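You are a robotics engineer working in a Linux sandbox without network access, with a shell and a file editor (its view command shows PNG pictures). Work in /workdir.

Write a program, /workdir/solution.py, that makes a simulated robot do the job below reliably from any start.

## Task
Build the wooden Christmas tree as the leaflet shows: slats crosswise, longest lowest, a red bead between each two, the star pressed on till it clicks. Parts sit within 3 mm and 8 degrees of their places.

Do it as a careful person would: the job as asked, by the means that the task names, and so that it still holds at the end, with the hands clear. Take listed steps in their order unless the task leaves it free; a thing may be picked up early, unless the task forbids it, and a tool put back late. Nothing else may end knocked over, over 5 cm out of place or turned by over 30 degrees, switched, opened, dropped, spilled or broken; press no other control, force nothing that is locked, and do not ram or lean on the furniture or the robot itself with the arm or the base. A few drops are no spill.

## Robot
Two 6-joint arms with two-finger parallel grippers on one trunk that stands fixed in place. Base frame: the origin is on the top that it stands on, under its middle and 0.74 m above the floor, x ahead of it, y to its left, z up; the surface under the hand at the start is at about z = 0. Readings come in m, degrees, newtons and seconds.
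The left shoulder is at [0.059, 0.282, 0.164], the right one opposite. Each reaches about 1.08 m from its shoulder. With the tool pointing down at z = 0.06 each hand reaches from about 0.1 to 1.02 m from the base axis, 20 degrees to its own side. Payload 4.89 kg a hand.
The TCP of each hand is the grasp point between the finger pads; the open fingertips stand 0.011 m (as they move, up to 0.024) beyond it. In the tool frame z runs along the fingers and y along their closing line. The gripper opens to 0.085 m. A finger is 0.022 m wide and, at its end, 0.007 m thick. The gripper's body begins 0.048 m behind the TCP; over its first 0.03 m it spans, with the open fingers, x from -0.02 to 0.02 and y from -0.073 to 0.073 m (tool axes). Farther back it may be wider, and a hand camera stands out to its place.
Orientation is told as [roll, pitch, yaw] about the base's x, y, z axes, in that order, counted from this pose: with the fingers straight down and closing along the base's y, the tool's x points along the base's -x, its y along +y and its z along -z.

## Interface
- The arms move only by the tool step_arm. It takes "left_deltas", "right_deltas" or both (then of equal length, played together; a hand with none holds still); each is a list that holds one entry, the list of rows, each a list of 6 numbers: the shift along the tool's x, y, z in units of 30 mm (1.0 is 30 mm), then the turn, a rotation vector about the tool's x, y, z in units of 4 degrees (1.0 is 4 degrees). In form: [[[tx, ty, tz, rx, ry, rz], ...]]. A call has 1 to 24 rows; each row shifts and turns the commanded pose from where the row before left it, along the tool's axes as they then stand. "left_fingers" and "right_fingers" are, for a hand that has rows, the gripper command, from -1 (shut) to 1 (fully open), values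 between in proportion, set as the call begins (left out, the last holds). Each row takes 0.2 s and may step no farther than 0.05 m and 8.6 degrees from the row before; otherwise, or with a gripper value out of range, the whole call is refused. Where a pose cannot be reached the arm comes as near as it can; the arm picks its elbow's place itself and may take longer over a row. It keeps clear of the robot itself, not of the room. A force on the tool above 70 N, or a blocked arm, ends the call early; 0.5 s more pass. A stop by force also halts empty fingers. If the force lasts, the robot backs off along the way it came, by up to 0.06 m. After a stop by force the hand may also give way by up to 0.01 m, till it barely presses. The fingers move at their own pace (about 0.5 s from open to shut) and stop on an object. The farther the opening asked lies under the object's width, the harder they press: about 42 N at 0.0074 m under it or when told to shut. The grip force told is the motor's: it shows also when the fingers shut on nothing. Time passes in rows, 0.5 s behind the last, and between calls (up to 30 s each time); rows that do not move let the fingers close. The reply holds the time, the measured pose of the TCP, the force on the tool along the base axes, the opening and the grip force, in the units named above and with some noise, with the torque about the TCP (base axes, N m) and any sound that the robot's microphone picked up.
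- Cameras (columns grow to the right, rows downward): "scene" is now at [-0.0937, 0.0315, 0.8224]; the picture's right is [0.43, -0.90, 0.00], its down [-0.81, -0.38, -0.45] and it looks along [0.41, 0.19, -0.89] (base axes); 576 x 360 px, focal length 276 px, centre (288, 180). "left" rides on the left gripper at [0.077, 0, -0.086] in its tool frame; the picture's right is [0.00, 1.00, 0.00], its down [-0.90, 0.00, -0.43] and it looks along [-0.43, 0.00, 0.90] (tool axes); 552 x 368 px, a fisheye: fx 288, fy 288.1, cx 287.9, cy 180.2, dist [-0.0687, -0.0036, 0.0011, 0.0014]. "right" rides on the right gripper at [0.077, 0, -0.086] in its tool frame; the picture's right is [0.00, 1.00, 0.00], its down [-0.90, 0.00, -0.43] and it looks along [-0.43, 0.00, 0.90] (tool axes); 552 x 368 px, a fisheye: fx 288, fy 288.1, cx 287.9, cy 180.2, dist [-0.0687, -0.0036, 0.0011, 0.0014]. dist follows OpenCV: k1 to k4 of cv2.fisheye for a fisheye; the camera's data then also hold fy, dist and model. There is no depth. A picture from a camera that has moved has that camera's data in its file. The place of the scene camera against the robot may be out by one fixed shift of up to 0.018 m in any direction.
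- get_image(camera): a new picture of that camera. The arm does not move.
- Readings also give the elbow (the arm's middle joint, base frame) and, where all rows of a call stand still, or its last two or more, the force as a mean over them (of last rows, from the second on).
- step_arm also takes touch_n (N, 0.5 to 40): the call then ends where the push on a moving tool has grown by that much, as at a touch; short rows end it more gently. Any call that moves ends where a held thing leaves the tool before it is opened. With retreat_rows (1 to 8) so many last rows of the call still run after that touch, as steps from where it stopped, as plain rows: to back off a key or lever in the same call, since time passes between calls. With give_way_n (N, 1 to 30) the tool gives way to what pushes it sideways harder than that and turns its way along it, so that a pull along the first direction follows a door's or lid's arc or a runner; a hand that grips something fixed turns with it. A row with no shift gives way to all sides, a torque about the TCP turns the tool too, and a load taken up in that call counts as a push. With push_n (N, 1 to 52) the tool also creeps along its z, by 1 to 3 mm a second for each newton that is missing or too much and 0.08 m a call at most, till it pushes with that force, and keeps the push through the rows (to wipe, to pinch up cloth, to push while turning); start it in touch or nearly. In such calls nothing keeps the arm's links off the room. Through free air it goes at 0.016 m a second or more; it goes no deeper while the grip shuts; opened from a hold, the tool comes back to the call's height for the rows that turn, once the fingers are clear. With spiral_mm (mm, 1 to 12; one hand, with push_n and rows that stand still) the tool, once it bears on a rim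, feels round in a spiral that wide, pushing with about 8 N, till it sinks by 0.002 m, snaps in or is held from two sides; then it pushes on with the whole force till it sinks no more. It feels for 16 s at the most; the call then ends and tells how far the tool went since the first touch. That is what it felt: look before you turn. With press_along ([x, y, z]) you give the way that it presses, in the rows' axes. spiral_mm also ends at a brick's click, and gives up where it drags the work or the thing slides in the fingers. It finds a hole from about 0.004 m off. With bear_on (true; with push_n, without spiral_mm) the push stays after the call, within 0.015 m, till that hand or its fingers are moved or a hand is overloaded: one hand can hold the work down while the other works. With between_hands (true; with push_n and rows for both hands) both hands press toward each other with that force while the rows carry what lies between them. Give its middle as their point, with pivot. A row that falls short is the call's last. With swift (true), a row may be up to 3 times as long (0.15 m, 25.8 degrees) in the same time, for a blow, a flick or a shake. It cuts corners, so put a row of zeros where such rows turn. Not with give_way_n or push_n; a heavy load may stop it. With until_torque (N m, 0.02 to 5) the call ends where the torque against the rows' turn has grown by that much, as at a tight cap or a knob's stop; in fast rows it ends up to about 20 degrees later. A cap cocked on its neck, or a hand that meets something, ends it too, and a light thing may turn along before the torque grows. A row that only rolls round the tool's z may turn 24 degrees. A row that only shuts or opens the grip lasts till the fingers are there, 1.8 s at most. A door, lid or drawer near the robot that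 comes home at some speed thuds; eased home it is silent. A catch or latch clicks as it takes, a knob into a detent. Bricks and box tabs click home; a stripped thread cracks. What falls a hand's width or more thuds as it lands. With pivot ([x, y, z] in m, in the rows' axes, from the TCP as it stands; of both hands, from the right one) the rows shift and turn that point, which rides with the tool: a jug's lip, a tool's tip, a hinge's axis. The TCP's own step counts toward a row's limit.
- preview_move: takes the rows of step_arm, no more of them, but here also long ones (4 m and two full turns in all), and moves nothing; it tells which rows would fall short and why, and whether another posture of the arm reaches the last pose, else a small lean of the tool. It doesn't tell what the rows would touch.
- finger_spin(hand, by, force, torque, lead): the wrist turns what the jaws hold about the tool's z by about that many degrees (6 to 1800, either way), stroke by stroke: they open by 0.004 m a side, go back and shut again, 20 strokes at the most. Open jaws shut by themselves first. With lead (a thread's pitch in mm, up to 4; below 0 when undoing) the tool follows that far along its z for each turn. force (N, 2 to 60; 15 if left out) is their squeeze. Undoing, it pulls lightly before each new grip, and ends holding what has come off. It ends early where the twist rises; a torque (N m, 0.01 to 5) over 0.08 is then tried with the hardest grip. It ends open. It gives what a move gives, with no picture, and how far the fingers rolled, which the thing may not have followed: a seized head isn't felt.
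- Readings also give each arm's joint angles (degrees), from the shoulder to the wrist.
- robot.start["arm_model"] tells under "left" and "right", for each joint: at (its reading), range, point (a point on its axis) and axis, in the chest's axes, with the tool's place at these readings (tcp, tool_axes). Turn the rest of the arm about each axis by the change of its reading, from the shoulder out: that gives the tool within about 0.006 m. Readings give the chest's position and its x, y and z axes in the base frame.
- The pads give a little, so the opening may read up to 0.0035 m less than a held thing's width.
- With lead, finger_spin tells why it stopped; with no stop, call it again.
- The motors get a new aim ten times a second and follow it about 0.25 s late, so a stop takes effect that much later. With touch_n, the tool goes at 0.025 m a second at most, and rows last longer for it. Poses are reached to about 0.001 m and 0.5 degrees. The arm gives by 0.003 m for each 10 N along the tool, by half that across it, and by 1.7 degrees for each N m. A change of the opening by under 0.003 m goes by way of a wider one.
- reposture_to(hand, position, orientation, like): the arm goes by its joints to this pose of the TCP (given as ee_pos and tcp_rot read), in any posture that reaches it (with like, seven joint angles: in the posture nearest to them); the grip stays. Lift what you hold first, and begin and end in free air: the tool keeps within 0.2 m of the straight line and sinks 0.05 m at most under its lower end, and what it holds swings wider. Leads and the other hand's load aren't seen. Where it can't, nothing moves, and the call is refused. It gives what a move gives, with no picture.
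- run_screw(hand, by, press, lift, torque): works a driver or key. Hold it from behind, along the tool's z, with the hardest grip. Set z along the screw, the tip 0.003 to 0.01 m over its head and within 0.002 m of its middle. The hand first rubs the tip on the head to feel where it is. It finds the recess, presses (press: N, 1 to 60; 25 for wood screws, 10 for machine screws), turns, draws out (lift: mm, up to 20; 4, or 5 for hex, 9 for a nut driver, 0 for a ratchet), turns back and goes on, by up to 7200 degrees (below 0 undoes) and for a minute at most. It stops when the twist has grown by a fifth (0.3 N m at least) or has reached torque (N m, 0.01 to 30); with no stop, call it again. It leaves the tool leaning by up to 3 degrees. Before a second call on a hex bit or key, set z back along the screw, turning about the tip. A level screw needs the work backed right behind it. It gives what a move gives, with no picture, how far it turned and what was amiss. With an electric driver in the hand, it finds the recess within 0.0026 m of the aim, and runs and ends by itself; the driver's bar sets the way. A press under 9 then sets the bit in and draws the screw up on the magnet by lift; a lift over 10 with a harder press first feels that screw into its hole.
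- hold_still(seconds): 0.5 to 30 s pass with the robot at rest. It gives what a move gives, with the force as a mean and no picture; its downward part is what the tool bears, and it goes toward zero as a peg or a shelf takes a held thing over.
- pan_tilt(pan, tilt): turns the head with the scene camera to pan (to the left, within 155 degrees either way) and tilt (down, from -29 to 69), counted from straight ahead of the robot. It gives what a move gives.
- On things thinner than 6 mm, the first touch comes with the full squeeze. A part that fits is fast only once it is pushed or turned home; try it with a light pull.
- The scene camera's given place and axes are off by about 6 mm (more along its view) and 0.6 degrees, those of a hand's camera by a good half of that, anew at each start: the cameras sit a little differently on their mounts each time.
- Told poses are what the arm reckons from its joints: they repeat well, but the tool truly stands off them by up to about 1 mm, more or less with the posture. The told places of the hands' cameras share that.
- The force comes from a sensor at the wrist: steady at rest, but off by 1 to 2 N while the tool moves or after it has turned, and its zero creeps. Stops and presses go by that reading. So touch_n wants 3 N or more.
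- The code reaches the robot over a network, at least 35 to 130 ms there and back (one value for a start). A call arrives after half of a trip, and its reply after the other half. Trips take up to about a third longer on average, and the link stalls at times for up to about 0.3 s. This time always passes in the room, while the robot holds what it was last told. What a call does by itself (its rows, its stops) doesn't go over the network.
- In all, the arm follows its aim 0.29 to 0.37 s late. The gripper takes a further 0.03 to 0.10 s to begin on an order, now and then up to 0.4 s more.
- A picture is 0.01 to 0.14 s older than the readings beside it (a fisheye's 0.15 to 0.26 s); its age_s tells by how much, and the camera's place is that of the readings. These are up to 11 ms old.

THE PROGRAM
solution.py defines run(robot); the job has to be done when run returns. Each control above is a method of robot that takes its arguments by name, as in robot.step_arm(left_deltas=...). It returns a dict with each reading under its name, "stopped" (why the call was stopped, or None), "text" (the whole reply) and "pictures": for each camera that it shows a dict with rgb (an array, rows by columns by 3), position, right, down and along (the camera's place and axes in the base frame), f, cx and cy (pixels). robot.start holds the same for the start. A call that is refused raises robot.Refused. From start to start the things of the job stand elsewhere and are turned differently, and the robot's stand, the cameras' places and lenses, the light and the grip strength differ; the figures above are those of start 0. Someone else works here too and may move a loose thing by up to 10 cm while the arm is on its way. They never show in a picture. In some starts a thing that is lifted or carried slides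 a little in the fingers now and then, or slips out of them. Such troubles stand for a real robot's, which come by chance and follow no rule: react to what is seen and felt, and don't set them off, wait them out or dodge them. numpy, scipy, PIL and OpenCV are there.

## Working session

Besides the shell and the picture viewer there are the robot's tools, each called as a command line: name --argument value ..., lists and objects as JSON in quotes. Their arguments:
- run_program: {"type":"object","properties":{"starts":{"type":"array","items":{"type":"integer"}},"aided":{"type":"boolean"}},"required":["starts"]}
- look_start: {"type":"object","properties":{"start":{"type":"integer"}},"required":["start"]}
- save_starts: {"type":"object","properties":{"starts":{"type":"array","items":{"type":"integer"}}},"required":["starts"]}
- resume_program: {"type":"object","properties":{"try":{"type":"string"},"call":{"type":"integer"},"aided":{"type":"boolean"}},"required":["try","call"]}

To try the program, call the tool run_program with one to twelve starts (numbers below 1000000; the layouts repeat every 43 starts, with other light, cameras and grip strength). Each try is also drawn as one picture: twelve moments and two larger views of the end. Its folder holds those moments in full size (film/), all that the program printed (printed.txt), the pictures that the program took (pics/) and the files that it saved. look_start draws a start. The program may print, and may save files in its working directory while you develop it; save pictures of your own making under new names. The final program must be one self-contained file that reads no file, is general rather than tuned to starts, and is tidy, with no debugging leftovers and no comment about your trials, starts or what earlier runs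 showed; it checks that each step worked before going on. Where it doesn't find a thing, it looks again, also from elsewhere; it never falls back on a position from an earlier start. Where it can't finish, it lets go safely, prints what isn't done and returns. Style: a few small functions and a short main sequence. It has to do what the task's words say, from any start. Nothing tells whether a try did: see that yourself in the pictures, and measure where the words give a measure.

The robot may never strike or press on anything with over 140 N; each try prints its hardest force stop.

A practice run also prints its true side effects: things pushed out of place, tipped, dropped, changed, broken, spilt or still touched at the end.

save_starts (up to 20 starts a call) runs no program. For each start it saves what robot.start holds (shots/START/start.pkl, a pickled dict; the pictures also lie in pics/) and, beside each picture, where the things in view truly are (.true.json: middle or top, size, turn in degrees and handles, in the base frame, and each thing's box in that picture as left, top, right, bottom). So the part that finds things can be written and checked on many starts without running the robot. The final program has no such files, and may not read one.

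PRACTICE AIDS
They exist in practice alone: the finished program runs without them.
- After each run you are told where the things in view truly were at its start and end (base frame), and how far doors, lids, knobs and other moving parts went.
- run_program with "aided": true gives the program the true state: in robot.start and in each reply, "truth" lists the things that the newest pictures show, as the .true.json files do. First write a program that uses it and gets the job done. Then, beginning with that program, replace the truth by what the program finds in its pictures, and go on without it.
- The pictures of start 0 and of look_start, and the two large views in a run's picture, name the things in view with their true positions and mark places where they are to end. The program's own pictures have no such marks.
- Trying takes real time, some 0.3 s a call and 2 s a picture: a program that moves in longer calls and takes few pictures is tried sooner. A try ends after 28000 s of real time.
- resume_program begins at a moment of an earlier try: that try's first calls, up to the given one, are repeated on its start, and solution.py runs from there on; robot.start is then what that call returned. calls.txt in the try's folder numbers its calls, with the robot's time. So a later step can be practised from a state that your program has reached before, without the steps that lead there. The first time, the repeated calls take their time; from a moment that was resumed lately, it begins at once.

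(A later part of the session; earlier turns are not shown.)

View /workdir/dev/tile0.png

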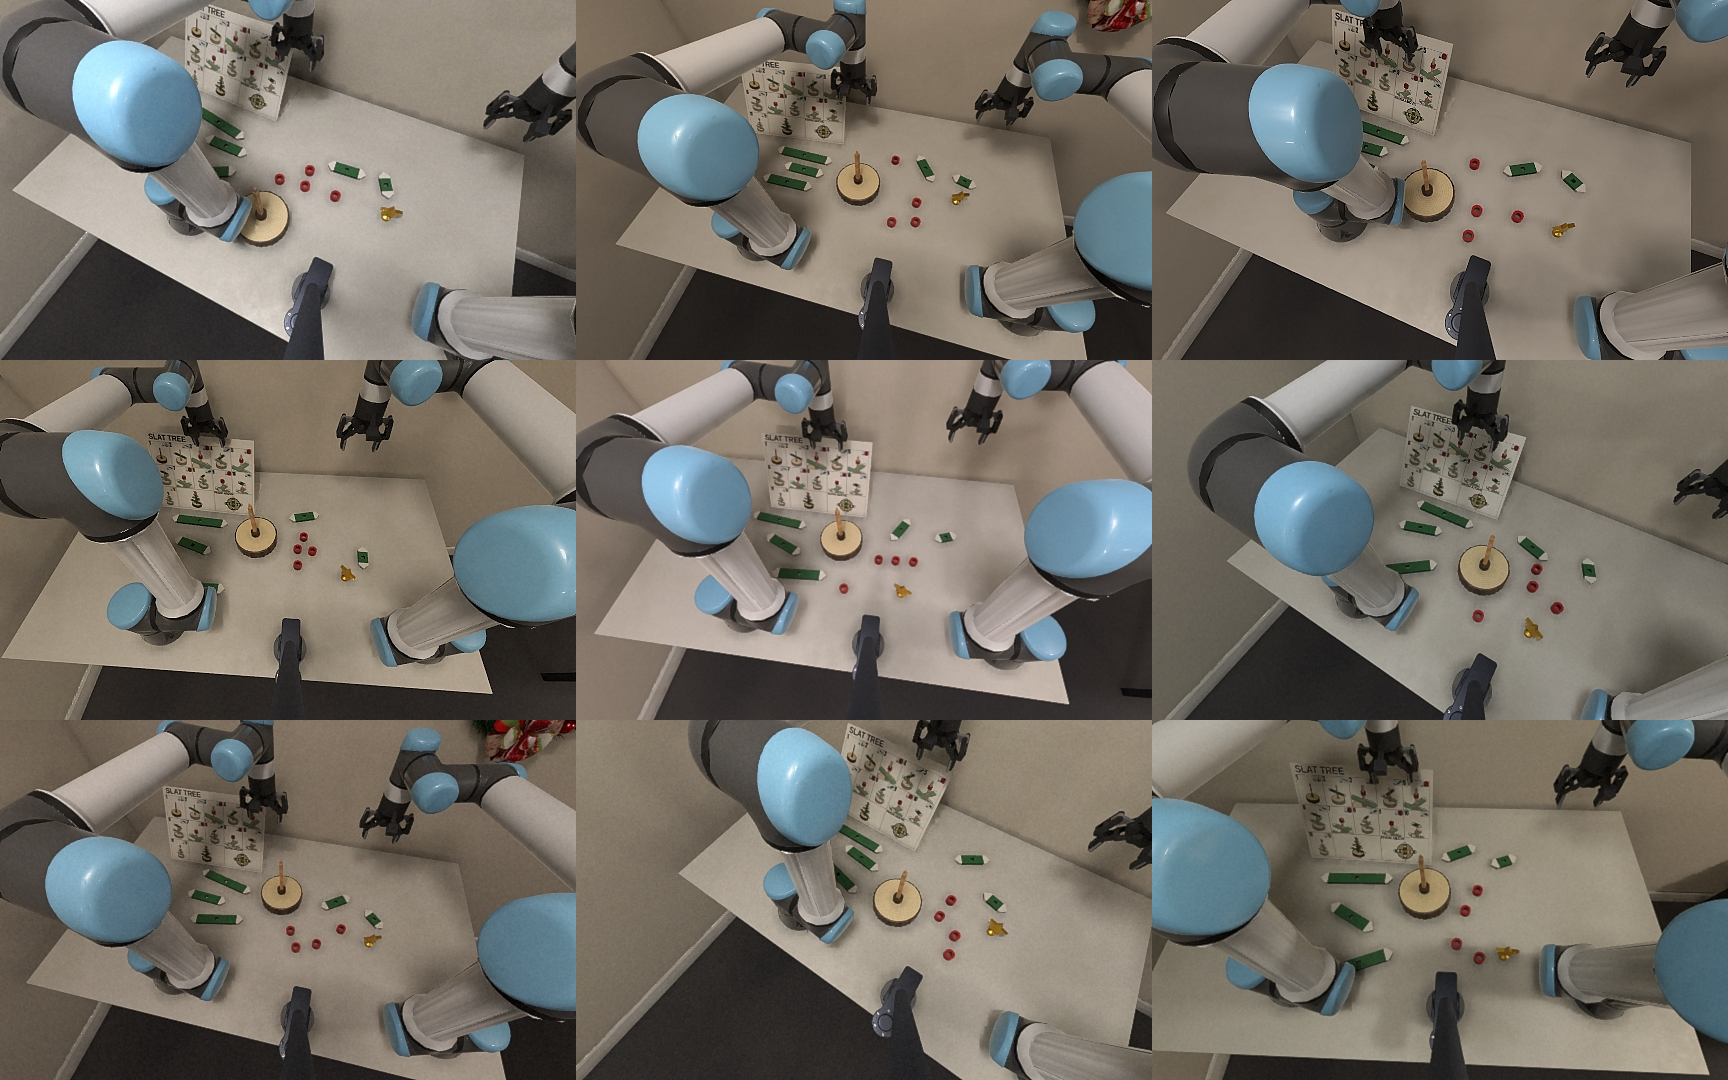

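View /workdir/dev/tile1.png

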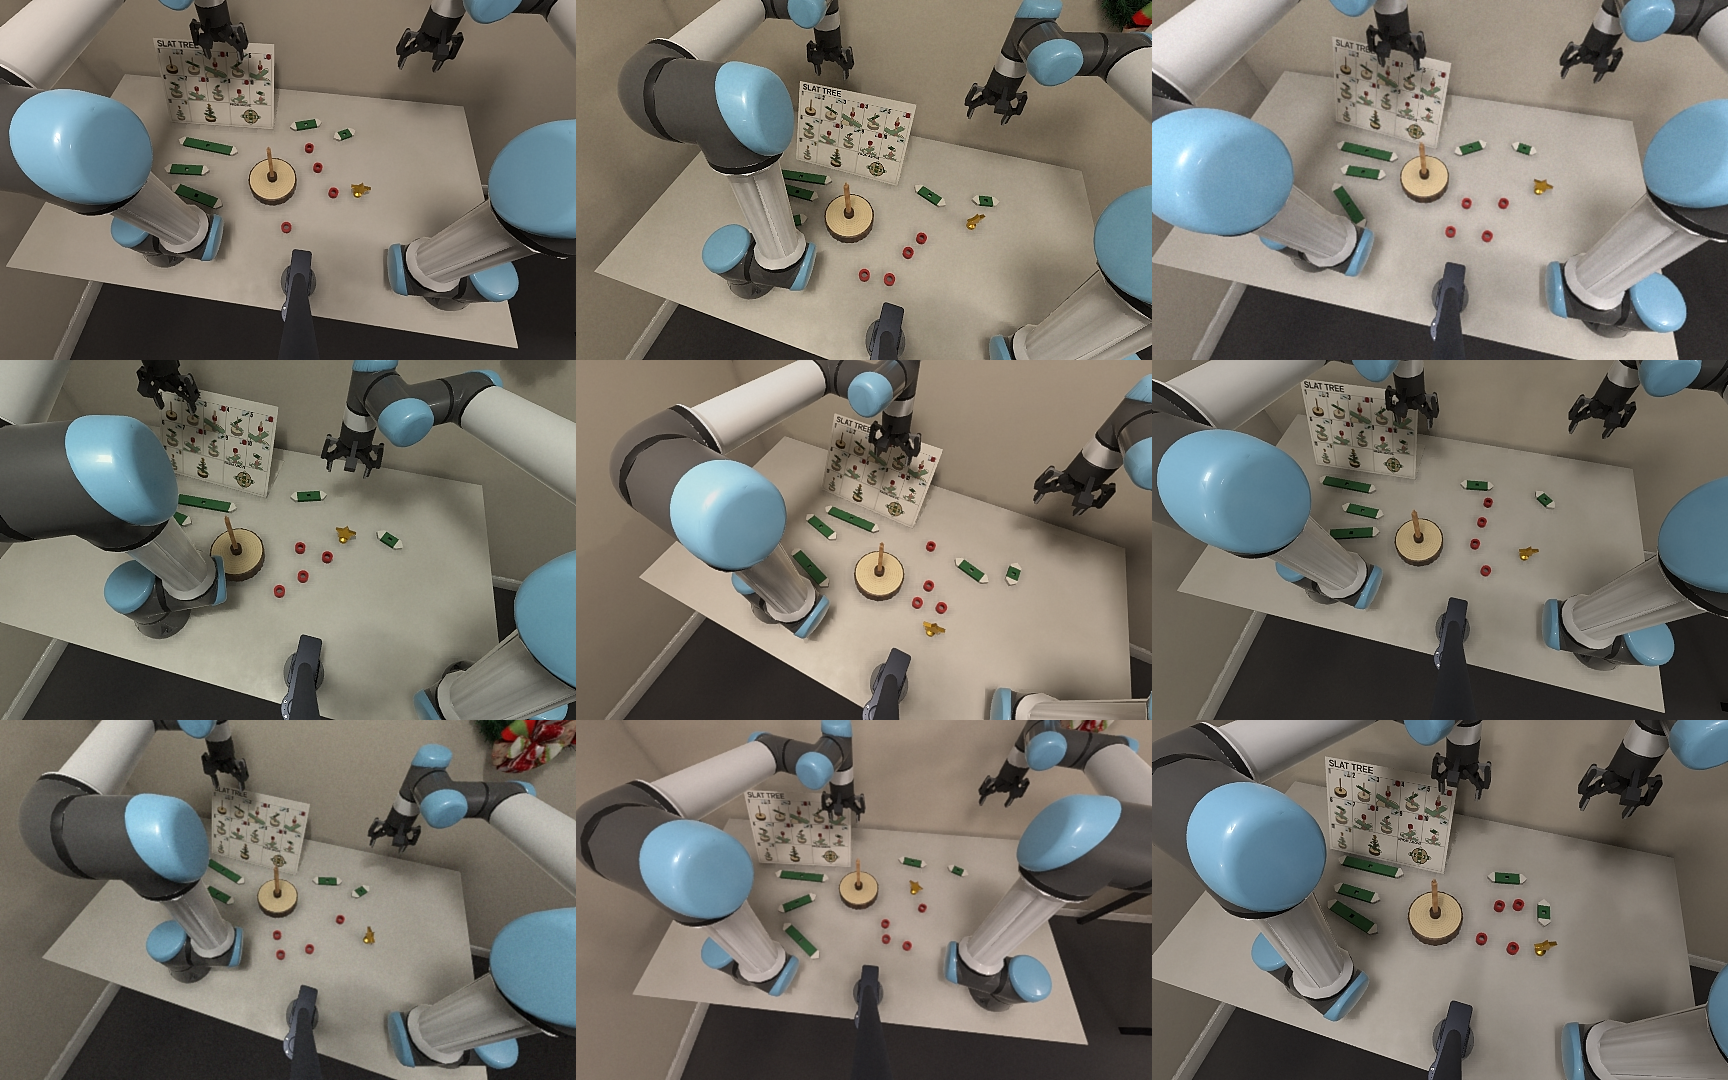

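```bash
cd /workdir; cat > dev/lib0.py <<'E'
import numpy as np, cv2, pickle
from scipy.spatial.transform import Rotation as Rot
R0=np.diag([-1.,1,-1])
def rpy(r,p,y): return Rot.from_euler('xyz',[r,p,y],degrees=True).as_matrix()@R0
class Bot:
    def __init__(s,robot):
        s.r=robot; s.last=robot.start; s.cmd={h:s.pose(h) for h in('left','right')}; s.log=[]
    def pose(s,h): return np.array(s.last[h+'_ee_pos']),rpy(*s.last[h+'_tcp_rot'])
    def rows(s,h,p,R,step=0.03,turn=8):
        p0,Ra=s.cmd[h]; p=np.array(p,float)
        rv=Rot.from_matrix(Ra.T@R).as_rotvec()
        n=max(1,int(np.ceil(max(np.linalg.norm(p-p0)/step,np.degrees(np.linalg.norm(rv))/turn))))
        out=[]
        for i in range(n):
            Ri=Ra@Rot.from_rotvec(rv*i/n).as_matrix()
            out.append(list(map(float,np.r_[Ri.T@(p-p0)/n/0.03,np.degrees(rv)/n/4])))
        return out
    def go(s,h,p,R,step=0.03,fingers=None,**kw):
        rows=s.rows(h,p,R,step)
        for i in range(0,len(rows),24):
            a={h+'_deltas':[rows[i:i+24]]}
            if fingers is not None: a[h+'_fingers']=fingers
            s.last=s.r.step_arm(**a,**kw)
            if s.last['stopped']: break
        s.cmd[h]=(np.array(p,float),R)
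        pm,Rm=s.pose(h)
        print('go',h,np.round(p,4),'err mm',np.round((pm-p)*1000,1),'deg',np.round(np.degrees(Rot.from_matrix(Rm@R.T).as_rotvec()),2),s.last['stopped'],'F',s.last[h+'_ft_force'],'gap',s.last[h+'_finger_gap'],'t',s.last['time'],list(s.last.get('pictures',{})))
        if s.last['stopped']: s.cmd[h]=s.pose(h); print(s.last['text'])
        return s.last
    def snap(s,cam,name):
        r=s.r.get_image(camera=cam)
        s.log.append((name,r)); 
        cv2.imwrite(name+'.png',r['pictures'][cam]['rgb'][:,:,::-1])
        pickle.dump(dict(r),open(name+'.pkl','wb'))
        return r
E
cat dev/lib0.py > solution.py; cat >> solution.py <<'E'
def run(robot):
    b=Bot(robot)
    T={t['name']:t for t in robot.start['truth']}
    print(robot.start['truth'])
    L=np.array(T['slat tree leaflet']['centre'])
    S=np.array(T['log tree stand']['centre'])
    b.go('left',[0.45,L[1],0.38],rpy(0,0,0))
    print(b.last['text']); print(b.last.keys())
    b.go('left',[0.42,L[1],0.25],rpy(0,-30,0)); b.snap('left','leaf0')
    for i,(dy,x,z) in enumerate([(0.11,0.52,0.22),(0,0.52,0.22),(-0.11,0.52,0.22),(-0.11,0.47,0.11),(0,0.47,0.11),(0.11,0.47,0.11)]):
        b.go('left',[x,L[1]+dy,z],rpy(0,-30,0)); b.snap('left','leaf%d'%(i+1))
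    b.go('left',[0.42,L[1],0.3],rpy(0,0,0))
    st=np.array(T['gold star']['centre'])
    b.go('right',[st[0],st[1],0.25],rpy(0,0,0));
    b.go('right',[st[0],st[1],0.11],rpy(0,0,0)); b.snap('right','star0')
    b.go('right',[st[0],st[1],0.11],rpy(0,0,20)); b.snap('right','star1')
    b.go('right',[st[0]-0.04,st[1]-0.015,0.09],rpy(0,-25,20)); b.snap('right','star2')
    b.go('right',[st[0],st[1],0.11],rpy(0,0,20));
    b.go('right',[0.322,-0.077,0.11],rpy(0,0,0));
    b.go('right',[0.322,-0.077,0.04],rpy(0,0,0)); b.snap('right','bead0')
    b.go('right',[0.482,-0.091,0.05],rpy(0,0,33)); b.snap('right','slat0')
    b.go('right',[0.482,-0.091,0.3],rpy(0,0,33));
    b.go('right',[S[0],S[1],0.30],rpy(0,0,67));b.snap('right','post0')
    b.go('right',[S[0],S[1],0.245],rpy(0,0,67));b.snap('right','post1')
    b.go('right',[S[0],S[1]-0.06,0.26],rpy(0,0,90));b.snap('right','post2')
    b.go('right',[S[0],S[1]-0.06,0.2],rpy(0,-30,90));b.snap('right','post3')
    b.go('right',[S[0],S[1]-0.08,0.12],rpy(0,-30,90));b.snap('right','post4')
    print(b.last['text'])
    print(robot.preview_move(right_deltas=[[[0,0,-3,0,0,0],[0,0,-40,0,0,0]]]))
E
```

```text
(no output)
```

run_program --starts '[1]' --aided true

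```text
start 1: the program ran to its end; ended at 40 s after 41 calls; force stops 0; side effects: none; picture: runs/003_start1/film.png
truly, at the start (base frame, m): log tree stand middle [0.342, 0.15, 0.114], turned 67.0 degrees; longest green slat middle [0.424, 0.402, 0.007], turned -91.0 degrees; red spacer bead middle [0.225, -0.002, 0.011], turned -154.0 degrees; long green slat middle [0.288, 0.421, 0.007], turned -90.0 degrees; red spacer bead middle [0.247, -0.084, 0.011], turned 177.0 degrees; middle green slat middle [0.357, 0.379, 0.007], turned -92.0 degrees; red spacer bead middle [0.49, 0.033, 0.011], turned -102.0 degrees; short green slat middle [0.482, -0.091, 0.007], turned 33.0 degrees; red spacer bead middle [0.322, -0.077, 0.011], turned -62.0 degrees; shortest green slat middle [0.457, -0.243, 0.007], turned -106.0 degrees; gold star middle [0.367, -0.219, 0.04], turned -70.0 degrees; slat tree leaflet middle [0.598, 0.479, 0.133], turned -85.0 degrees
truly, at the end (base frame, m): log tree stand middle [0.342, 0.15, 0.114], turned 67.0 degrees; longest green slat middle [0.424, 0.402, 0.007], turned -91.0 degrees; red spacer bead middle [0.225, -0.002, 0.011], turned -154.0 degrees; long green slat middle [0.288, 0.421, 0.007], turned -90.0 degrees; red spacer bead middle [0.247, -0.084, 0.011], turned 177.0 degrees; middle green slat middle [0.357, 0.379, 0.007], turned -92.0 degrees; red spacer bead middle [0.49, 0.033, 0.011], turned -102.0 degrees; short green slat middle [0.482, -0.091, 0.007], turned 33.0 degrees; red spacer bead middle [0.322, -0.077, 0.011], turned -62.0 degrees; shortest green slat middle [0.457, -0.243, 0.007], turned -106.0 degrees; gold star middle [0.367, -0.219, 0.04], turned -70.0 degrees; slat tree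 leaflet middle [0.598, 0.479, 0.133], turned -85.0 degrees
ght_finger_gap: 0.0851
right_finger_force: 0.1
right_joint angles: [35.4, 11.6, 0.0, 123.9, 152.0, 65.6, -50.4]
right_elbow: [0.125, -0.3651, 0.5802]
right joints allow a turn about the tool's z of: [220.0, -120.0]
chest position: [-0.0, -0.0, 0.1642]
chest axes: [[1.0, 0.0, 0.0], [0.0, 1.0, 0.0], [0.0, 0.0, 1.0]]
head pan, tilt: [14.2, 59.3]
{'stopped': None, 'text': 'right hand would fall short: row 2 (row 2: joint 3 at its end (1 is at the shoulder); short by 0.591 m and 0.0 degrees; no clear posture reaches the last pose from here)', 'right hand would fall short': 'row 2 (row 2: joint 3 at its end (1 is at the shoulder); short by 0.591 m and 0.0 degrees; no clear posture reaches the last pose from here)', 'truth': [{'name': 'log tree stand', 'centre': [0.342, 0.15, 0.114], 'size': [0.164, 0.164, 0.228], 'yaw': 67.0, 'tilt': 0, 'foot_top_z': [0.0, 0.228]}, {'name': 'longest green slat', 'centre': [0.424, 0.402, 0.007], 'size': [0.24, 0.036, 0.013], 'yaw': -91.0, 'tilt': 0, 'foot_top_z': [0.0, 0.013]}, {'name': 'red spacer bead', 'centre': [0.225, -0.002, 0.011], 'size': [0.033, 0.033, 0.021], 'yaw': -154.0, 'tilt': 0, 'foot_top_z': [0.0, 0.021]}, {'name': 'long green slat', 'centre': [0.288, 0.421, 0.007], 'size': [0.2, 0.036, 0.013], 'yaw': -90.0, 'tilt': 0, 'foot_top_z': [0.0, 0.013]}, {'name': 'red spacer bead', 'centre': [0.247, -0.084, 0.011], 'size': [0.033, 0.033, 0.021], 'yaw': 177.0, 'tilt': 0, 'foot_top_z': [0.0, 0.021]}, {'name': 'middle green slat', 'centre': [0.357, 0.379, 0.007], 'size': [0.165, 0.036, 0.013], 'yaw': -92.0, 'tilt': 0, 'foot_top_z': [0.0, 0.013]}, {'name': 'red spacer bead', 'centre': [0.49, 0.033, 0.011], 'size': [0.033, 0.033, 0.021], 'yaw': -102.0, 'tilt': 0, 'foot_top_z': [0.0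, 0.021]}, {'name': 'short green slat', 'centre': [0.482, -0.091, 0.007], 'size': [0.13, 0.036, 0.013], 'yaw': 33.0, 'tilt': 0, 'foot_top_z': [0.0, 0.013]}, {'name': 'red spacer bead', 'centre': [0.322, -0.077, 0.011], 'size': [0.033, 0.033, 0.021], 'yaw': -62.0, 'tilt': 0, 'foot_top_z': [0.0, 0.021]}, {'name': 'shortest green slat', 'centre': [0.457, -0.243, 0.007], 'size': [0.095, 0.036, 0.013], 'yaw': -106.0, 'tilt': 0, 'foot_top_z': [0.0, 0.013]}, {'name': 'gold star', 'centre': [0.367, -0.219, 0.04], 'size': [0.065, 0.028, 0.08], 'yaw': -70.0, 'tilt': 0, 'foot_top_z': [0.0, 0.08]}, {'name': 'slat tree leaflet', 'centre': [0.598, 0.479, 0.133], 'size': [0.42, 0.193, 0.265], 'yaw': -85.0, 'tilt': 0, 'foot_top_z': [0.0, 0.265]}], 'pictures': {}}
```

```bash
cd /workdir; ls runs/003_start1 runs/003_start1/pics | head -80; cut -c1-300 runs/003_start1/printed.txt | head -70; cat runs/003_start1/calls.txt | cut -c1-200 | head
```

```text
runs/003_start1:
bead0.pkl
bead0.png
calls.txt
film
film.png
leaf0.pkl
leaf0.png
leaf1.pkl
leaf1.png
leaf2.pkl
leaf2.png
leaf3.pkl
leaf3.png
leaf4.pkl
leaf4.png
leaf5.pkl
leaf5.png
leaf6.pkl
leaf6.png
pics
post0.pkl
post0.png
post1.pkl
post1.png
post2.pkl
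post2.png
post3.pkl
post3.png
post4.pkl
post4.png
printed.txt
slat0.pkl
slat0.png
solution.py
star0.pkl
star0.png
star1.pkl
star1.png
star2.pkl
star2.png

runs/003_start1/pics:
000_left.json
000_left.png
000_right.json
000_right.png
000_scene.json
000_scene.png
003_left.json
003_left.png
006_left.json
006_left.png
008_left.json
008_left.png
010_left.json
010_left.png
012_left.json
012_left.png
015_left.json
015_left.png
017_left.json
017_left.png
022_right.json
022_right.png
024_right.json
024_right.png
026_right.json
026_right.png
031_right.json
031_right.png
033_right.json
033_right.png
037_right.json
037_right.png
039_right.json
039_right.png
042_right.json
042_right.png
044_right.json
[{'name': 'log tree stand', 'centre': [0.342, 0.15, 0.114], 'size': [0.164, 0.164, 0.228], 'yaw': 67.0, 'tilt': 0, 'foot_top_z': [0.0, 0.228]}, {'name': 'longest green slat', 'centre': [0.424, 0.402, 0.007], 'size': [0.24, 0.036, 0.013], 'yaw': -91.0, 'tilt': 0, 'foot_top_z': [0.0, 0.013]}, {'name':
go left [0.45  0.479 0.38 ] err mm [0.5 0.2 0.2] deg [-0.2 -0.1 -0. ] None F [-0.2, -0.5, -0.6] gap 0.0851 t 2.9 []
time: 2.9
left_ee_pos: [0.4505, 0.4792, 0.3802]
left_tcp_rot: [-0.2, -0.1, 0.0]
left_ft_force: [-0.2, -0.5, -0.6]
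left_moment: [0.08, -0.03, 0.02]
left_finger_gap: 0.0851
left_finger_force: 0.2
left_joint angles: [-28.6, -16.0, 0.0, 98.7, 82.6, 89.8, -28.6]
left_elbow: [-0.04, 0.358, 0.5722]
right_ee_pos: [0.5433, -0.2436, 0.2592]
right_tcp_rot: [0.1, 0.0, 0.0]
right_ft_force: [0.1, 0.3, 0.3]
right_moment: [-0.02, 0.01, -0.01]
right_finger_gap: 0.0851
right_finger_force: 0.0
right_joint angles: [4.9, 2.0, 0.0, 100.9, 102.9, 89.9, 4.9]
right_elbow: [0.074, -0.412, 0.589]
left joints allow a turn about the tool's z of: [140.0, -200.0]
chest position: [-0.0, -0.0, 0.1642]
chest axes: [[1.0, 0.0, 0.0], [0.0, 1.0, 0.0], [0.0, 0.0, 1.0]]
head pan, tilt: [14.2, 59.3]
dict_keys(['stopped', 'text', 'time', 'left_ee_pos', 'left_tcp_rot', 'left_ft_force', 'left_moment', 'left_finger_gap', 'left_finger_force', 'left_joint angles', 'left_elbow', 'right_ee_pos', 'right_tcp_rot', 'right_ft_force', 'right_moment', 'right_finger_gap', 'right_finger_force', 'right_joint an
go left [0.42  0.479 0.25 ] err mm [ 0.8 -0.3  0.7] deg [ 0.17 -0.1  -0.2 ] None F [-0.4, -0.7, 0.1] gap 0.0851 t 4.5 []
go left [0.52  0.589 0.22 ] err mm [ 0.9 -0.1  0. ] deg [ 0.09  0.1  -0.25] None F [-1.2, -1.3, 0.0] gap 0.0851 t 6.4 []
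go left [0.52  0.479 0.22 ] err mm [ 0.5 -0.6  0.3] deg [ 0.26 -0.   -0.05] None F [-0.4, -0.4, 0.4] gap 0.0851 t 7.9 []
go left [0.52  0.369 0.22 ] err mm [ 0.3 -0.8  0.4] deg [ 0.26 -0.   -0.05] None F [-0.2, 0.1, -0.2] gap 0.0851 t 9.4 []
go left [0.47  0.369 0.11 ] err mm [ 0.6 -0.6  0.3] deg [ 0.17 -0.1  -0.2 ] None F [-0.2, -0.3, 0.5] gap 0.0851 t 11.1 []
go left [0.47  0.479 0.11 ] err mm [ 0.6  0.1 -0.4] deg [-0.  -0.  -0.3] None F [-0.3, -1.5, 0.5] gap 0.0851 t 12.6 []
go left [0.47  0.589 0.11 ] err mm [ 0.2  0.1 -0.4] deg [ 0.  -0.  -0.2] None F [-0.4, -0.9, -0.1] gap 0.0851 t 14.1 []
go left [0.42  0.479 0.3  ] err mm [-0.1 -0.3  0.1] deg [ 0.2 -0.3  0.2] None F [0.1, -0.5, -1.0] gap 0.0851 t 16.4 []
go right [ 0.367 -0.219  0.25 ] err mm [-0.2 -0.8  0.2] deg [ 0.  -0.1  0. ] None F [0.1, 0.5, 0.1] gap 0.0851 t 18.3 []
go right [ 0.367 -0.219  0.11 ] err mm [-0.2 -0.7  0.3] deg [0.  0.1 0. ] None F [0.1, -0.2, 0.2] gap 0.0851 t 19.9 []
go right [ 0.367 -0.219  0.11 ] err mm [-0.4 -0.7  0.1] deg [ 0.09  0.03 -0.1 ] None F [-0.6, 0.2, 0.4] gap 0.0851 t 21.2 []
go right [ 0.327 -0.234  0.09 ] err mm [3.2 0.8 2.2] deg [-0.58  1.6  -0.  ] None F [-0.4, -0.2, -0.3] gap 0.0851 t 22.7 []
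go right [ 0.367 -0.219  0.11 ] err mm [3.6 0.8 0.2] deg [-0.84  1.72  0.  ] None F [0.5, -0.1, 0.2] gap 0.0851 t 24.2 []
go right [ 0.322 -0.077  0.11 ] err mm [2.9 1.3 0. ] deg [-1.    2.    0.12] None F [0.2, 0.2, 0.2] gap 0.0851 t 25.9 []
go right [ 0.322 -0.077  0.04 ] err mm [ 0.7  0.2 -0.4] deg [-0.8   2.1   0.21] None F [0.4, -0.1, 0.4] gap 0.0851 t 27.1 []
go right [ 0.482 -0.091  0.05 ] err mm [ 2.5  0.3 -5. ] deg [-0.53  1.92  0.19] None F [-0.4, -0.6, 0.2] gap 0.0851 t 29.2 []
go right [ 0.482 -0.091  0.3  ] err mm [10.3  3.5 -4.4] deg [-0.51  1.7   0.19] None F [-0.3, -0.1, -0.1] gap 0.0851 t 31.7 []
go right [0.342 0.15  0.3  ] err mm [ 9.3  3.9 -3.9] deg [-1.02  1.95  0.08] None F [-0.6, -0.1, -0.3] gap 0.0851 t 34.4 []
go right [0.342 0.15  0.245] err mm [ 7.6  3.4 -3.2] deg [-0.76  2.06 -0.02] None F [-0.2, -0.4, 0.2] gap 0.0851 t 35.5 []
go right [0.342 0.09  0.26 ] err mm [ 8.7  3.8 -2.5] deg [-0.5   1.8  -0.11] None F [-0.8, -0.3, -0.4] gap 0.0851 t 36.9 []
go right [0.342 0.09  0.2  ] err mm [ 6.4  3.  -2.5] deg [-0.98  1.84 -0.07] None F [-1.9, -0.8, 1.1] gap 0.0851 t 38.4 []
go right [0.342 0.07  0.12 ] err mm [ 4.9  1.2 -2.3] deg [-0.88  1.92 -0.01] None F [-1.9, -0.2, 1.2] gap 0.0851 t 39.7 []
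time: 39.7
left_ee_pos: [0.4204, 0.4783, 0.2999]
left_tcp_rot: [0.1, 0.1, 0.2]
left_ft_force: [0.1, -0.6, -0.1]
left_moment: [0.08, 0.02, 0.0]
left_finger_gap: 0.0851
left_finger_force: 0.2
left_joint angles: [-30.6, -20.9, 0.0, 113.7, 92.8, 90.1, -30.4]
left_elbow: [-0.0669, 0.3369, 0.5611]
right_ee_pos: [0.3469, 0.0712, 0.1177]
right_tcp_rot: [2.2, -29.1, 88.9]
right_ft_force: [-1.9, -0.2, 1.2]
right_moment: [-0.15, -0.04, -0.15]
right_finger_gap: 0.0851
right_finger_force: 0.1
right_joint angles: [35.4, 11.6, 0.0, 123.9, 152.0, 65.6, -50.4]
right_elbow: [0.125, -0.3651, 0.5802]
right joints allow a turn about the tool's z of: [220.0, -120.0]
chest position: [-0.0, -0.0, 0.1642]
chest axes: [[1.0, 0.0, 0.0], [0.0, 1.0, 0.0], [0.0, 0.0, 1.0]]
head pan, tilt: [14.2, 59.3]
{'stopped': None, 'text': 'right hand would fall short: row 2 (row 2: joint 3 at its end (1 is at the shoulder); short by 0.591 m and 0.0 degrees; no clear posture reaches the last pose from here)', 'right hand would fall short': 'row 2 (row 2: joint 3 at its end (1 is at the shoulder); short by 0.5
1 2.9 s step_arm
2 4.5 s step_arm
3 4.5 s get_image
4 6.4 s step_arm
5 6.5 s get_image
6 7.9 s step_arm
7 8.0 s get_image
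8 9.4 s step_arm
9 9.5 s get_image
10 11.1 s step_arm
```

View /workdir/runs/003_start1/film.png

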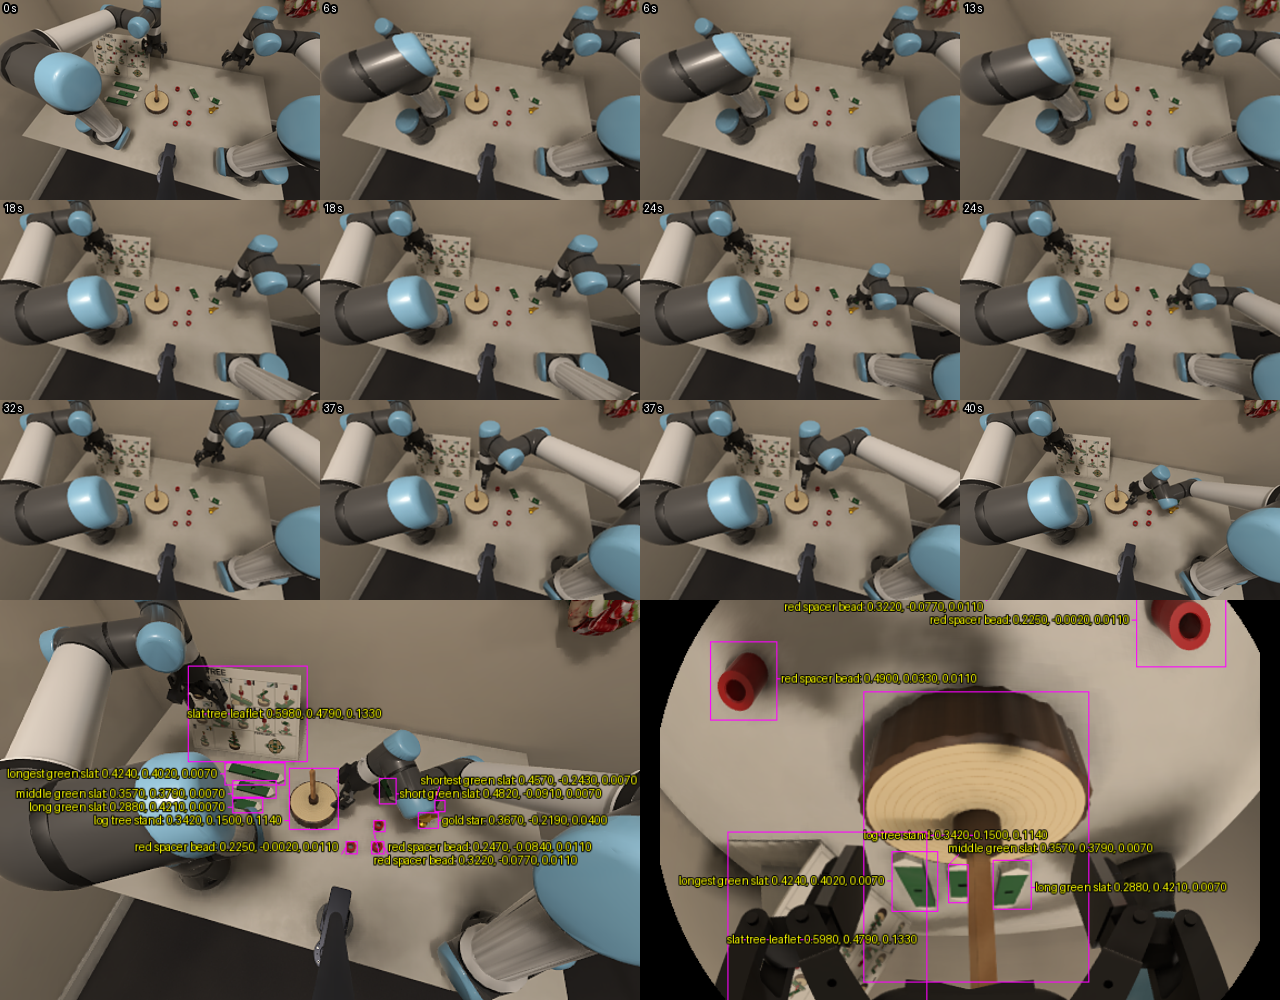

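```bash
cd /workdir; cat > dev/tile.py <<'E'
import sys,cv2,numpy as np
def tile(ims,cols,out,scale=1,flip=False):
    ims=[cv2.imread(i) if isinstance(i,str) else i for i in ims]
    if flip: ims=[i[::-1,::-1] for i in ims]
    h=max(i.shape[0] for i in ims); w=max(i.shape[1] for i in ims)
    ims=[cv2.copyMakeBorder(np.ascontiguousarray(i),0,h-i.shape[0],0,w-i.shape[1],0) for i in ims]
    while len(ims)%cols: ims.append(np.zeros_like(ims[0]))
    im=np.vstack([np.hstack(ims[i:i+cols]) for i in range(0,len(ims),cols)])
    if scale!=1: im=cv2.resize(im,None,fx=scale,fy=scale,interpolation=cv2.INTER_CUBIC if scale>1 else cv2.INTER_AREA)
    cv2.imwrite(out,im)
if __name__=='__main__':
    tile(sys.argv[5:],int(sys.argv[2]),sys.argv[1],float(sys.argv[3]),int(sys.argv[4]))
E
R=runs/003_start1; python3 dev/tile.py dev/a.png 3 1.1 1 $R/leaf{1,2,3,6,5,4}.png;  python3 dev/tile.py dev/b.png 3 1.1 1 $R/{star0,star1,star2,bead0,slat0,post0,post1,post2,post3}.png; python3 dev/tile.py dev/c.png 1 2.5 1 $R/leaf0.png
```

```text
(no output)
```

View /workdir/dev/a.png

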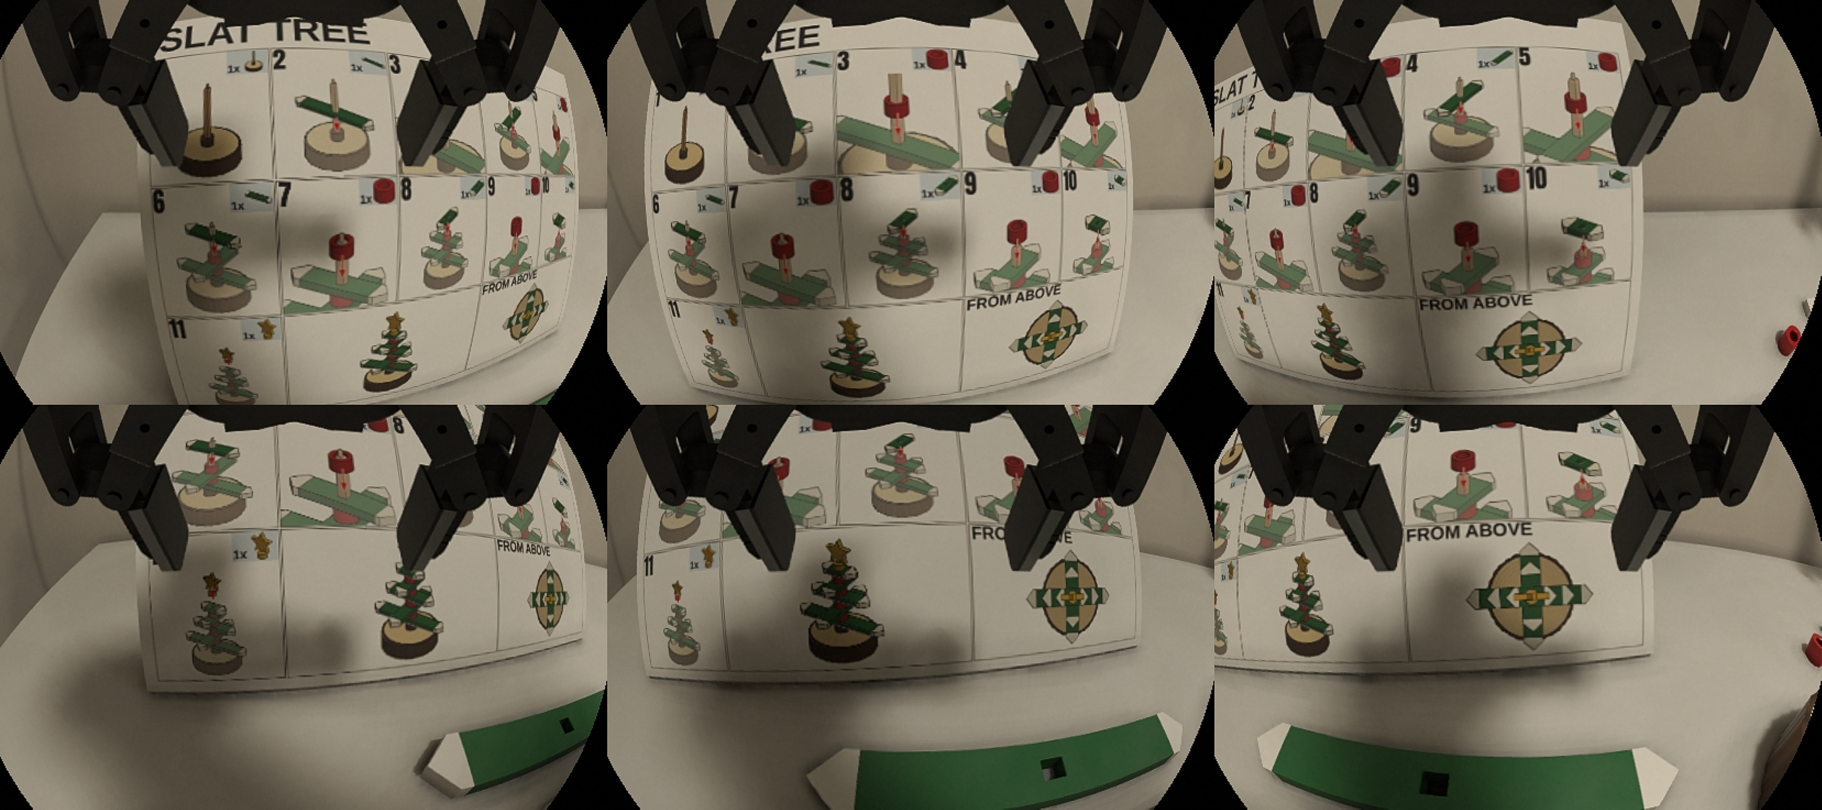

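View /workdir/dev/b.png

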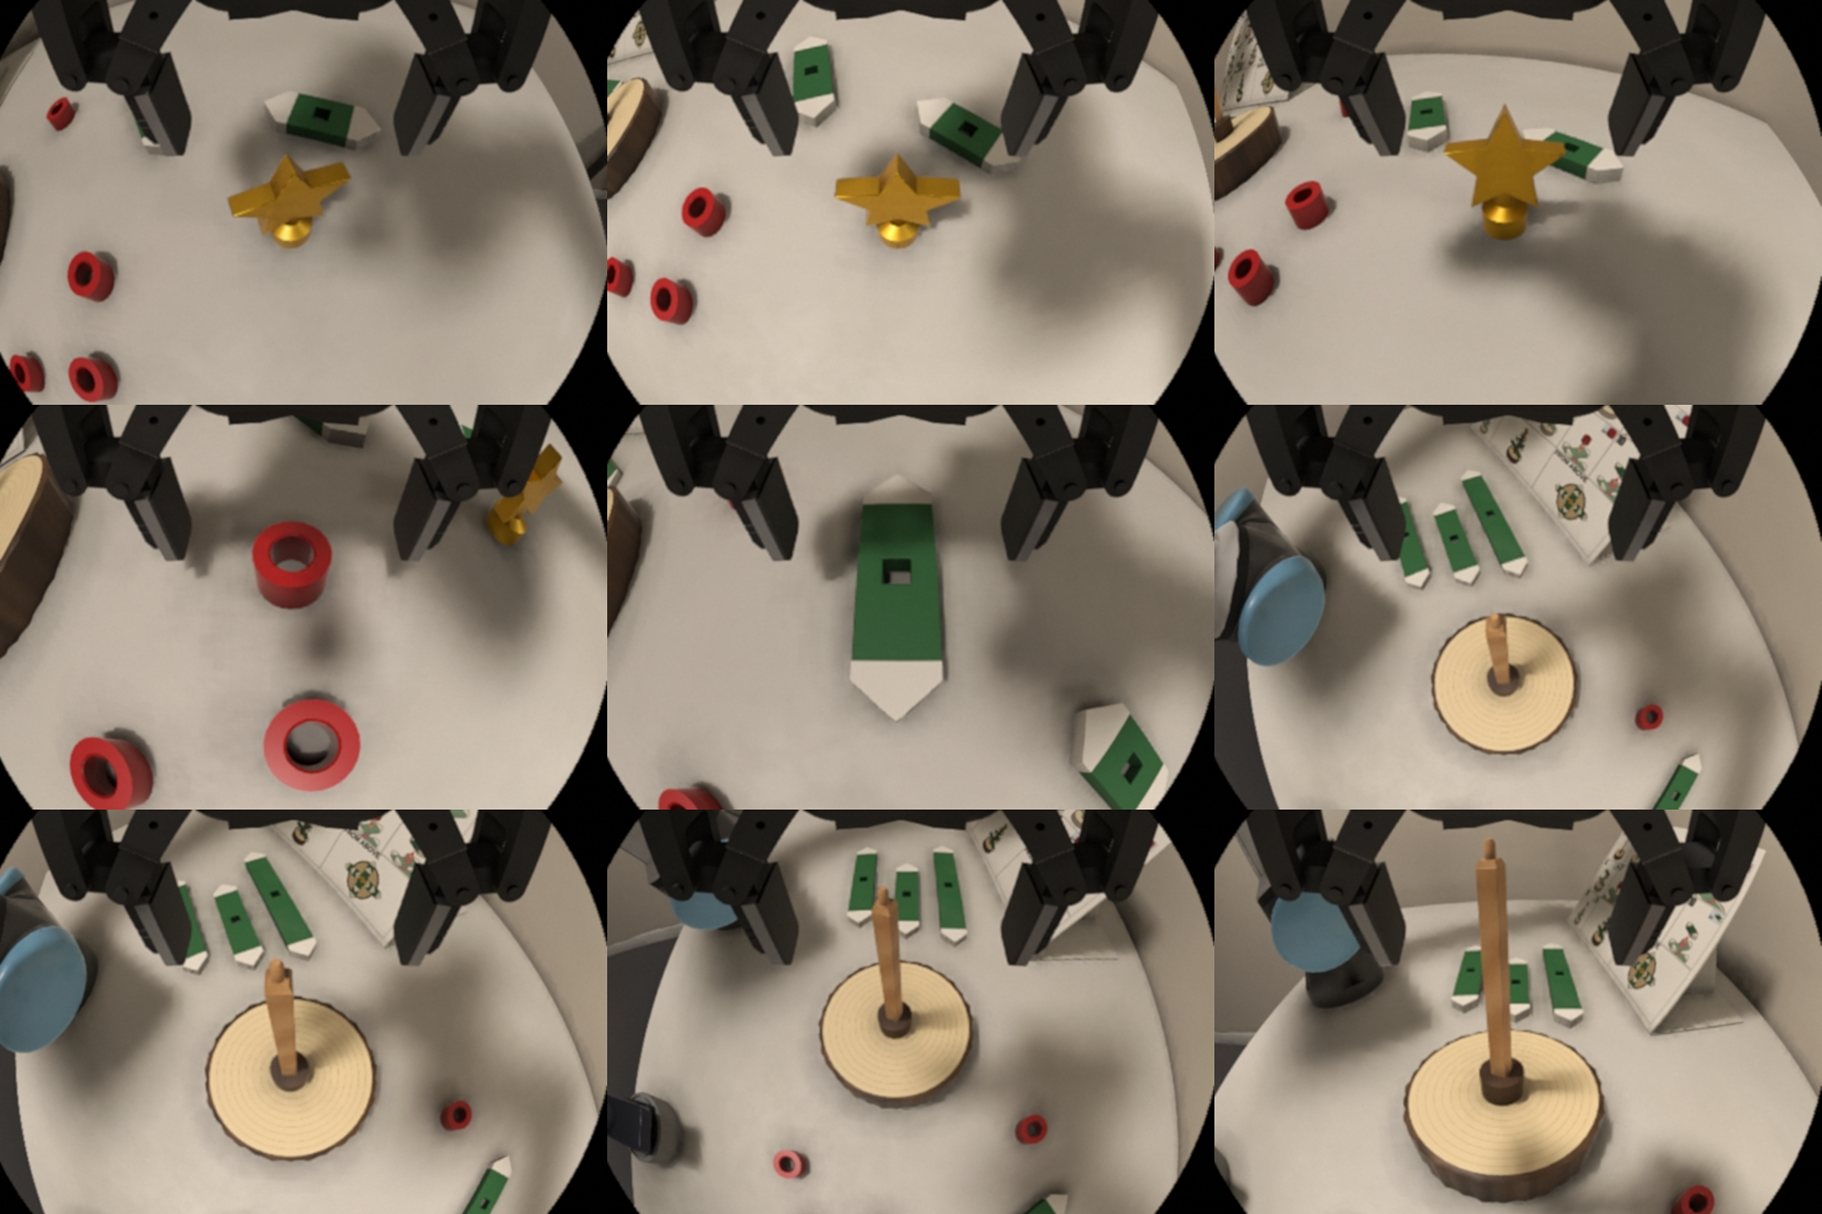

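View /workdir/dev/c.png

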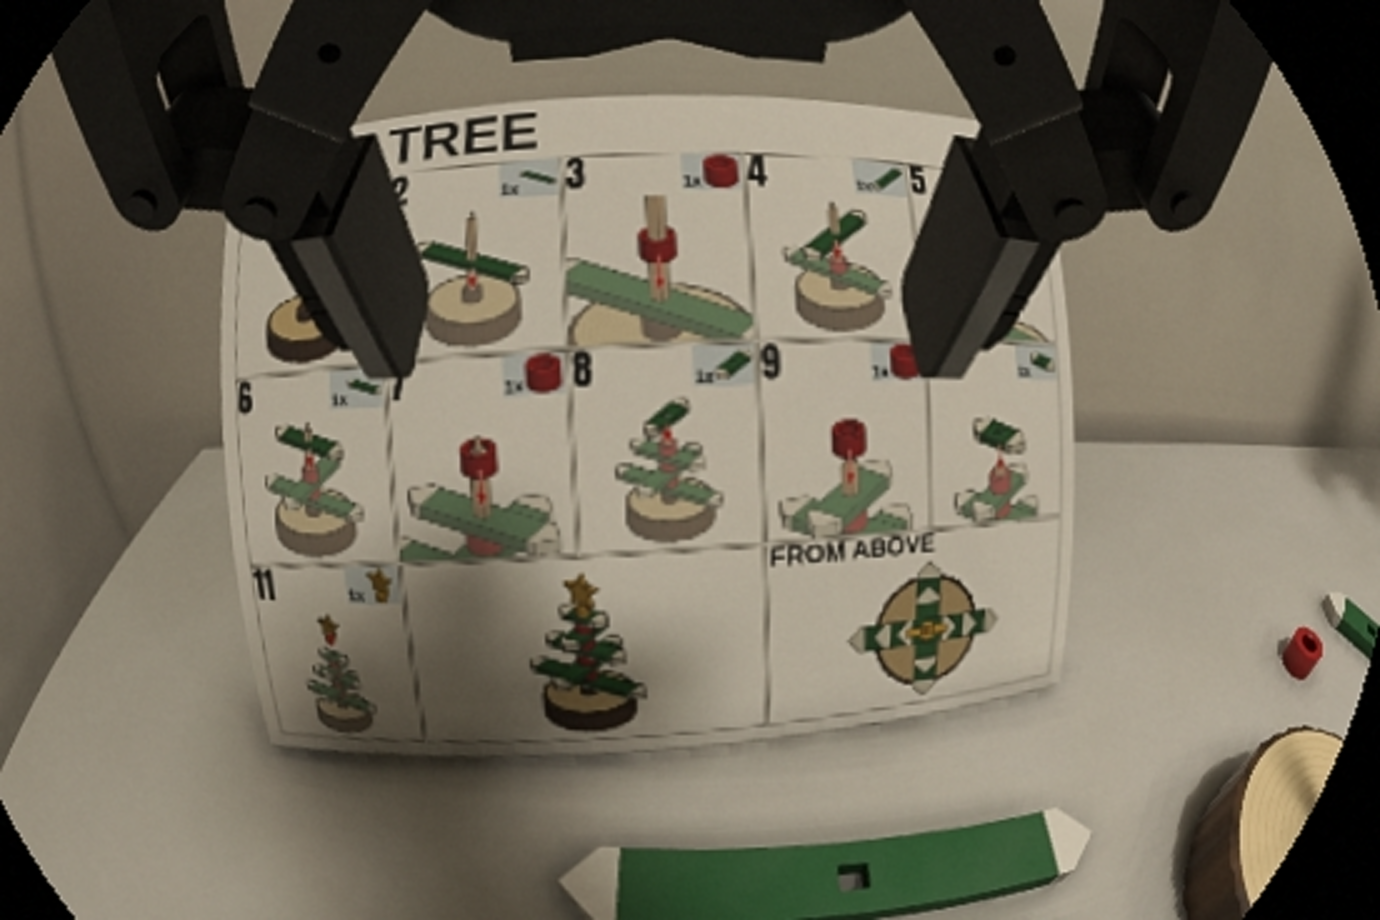

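```bash
cd /workdir; cat dev/lib0.py > solution.py; cat >> solution.py <<'E'
def run(robot):
    b=Bot(robot)
    T={t['name']:t for t in robot.start['truth']}
    S=np.array(T['log tree stand']['centre'])
    def go(h,p,R,**k):
        b.go(h,p,R,**k)
        extra=[ (k,v) for k,v in b.last.items() if not k.startswith(('left_','right_','chest','head','text','truth','time','stopped','pictures')) and 'allow' not in k]
        if extra: print('   EXTRA',extra)
        pm,Rm=b.pose(h)
        if np.linalg.norm(pm-p)>0.0015 or Rot.from_matrix(Rm@R.T).magnitude()>0.012:
            r=robot.hold_still(seconds=0.5); print('   after hold',r[h+'_ee_pos'],r[h+'_tcp_rot'],'before',b.last[h+'_ee_pos'],b.last[h+'_tcp_rot']); b.last=r
            b.cmd[h]=b.pose(h); b.go(h,p,R,**k)
    go('left',[0.35,0.45,0.40],rpy(0,0,0))
    st=np.array(T['gold star']['centre'])
    go('right',[st[0],st[1],0.25],rpy(0,0,0));
    go('right',[st[0],st[1],0.11],rpy(0,0,20))
    go('right',[st[0]-0.04,st[1]-0.015,0.09],rpy(0,-25,20))
    go('right',[st[0],st[1],0.06],rpy(0,-35,20)); b.snap('right','star0')
    go('right',[st[0],st[1],0.12],rpy(0,-35,20))
    go('right',[st[0],st[1],0.12],rpy(0,-35,110))
    go('right',[st[0],st[1],0.10],rpy(0,-35,110)); b.snap('right','star1')
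    go('right',[st[0],st[1],0.30],rpy(0,0,67))
    for i,yaw in enumerate([67,112,157,22,-23]):
        d=np.array([np.cos(np.radians(yaw)),np.sin(np.radians(yaw)),0])
        go('right',[S[0],S[1],0.30],rpy(0,0,yaw))
        go('right',np.array([S[0],S[1],0.21])+0.03*d,rpy(0,-35,yaw)); b.snap('right','side%d'%i)
        go('right',[S[0],S[1],0.30],rpy(0,0,yaw))
        go('right',np.array([S[0],S[1],0.20])+0.077*d,rpy(0,0,yaw)); b.snap('right','top%d'%i)
        go('right',np.array([S[0],S[1],0.30])+0.077*d,rpy(0,0,yaw)); b.snap('right','hi%d'%i)
    # the hand as the other hand sees it
    go('right',[0.42,-0.10,0.40],rpy(0,0,0))
    go('left',[0.40,0.13,0.42],rpy(0,-60,-90)); b.snap('left','hand0')
    go('right',[0.42,-0.10,0.40],rpy(0,0,-90)); b.snap('left','hand1')
    go('right',[0.42,-0.10,0.40],rpy(0,0,0))
    go('right',[0.42,-0.10,0.40],rpy(0,0,90),fingers=-0.2); b.snap('left','hand2')
    go('right',[0.42,-0.10,0.40],rpy(0,0,0)); b.snap('left','hand3')
    for k in range(6):
        go('right',[0.42+0.0005*(k+1),-0.10,0.40],rpy(0,0,0.2*k))
E
```

```text
(no output)
```

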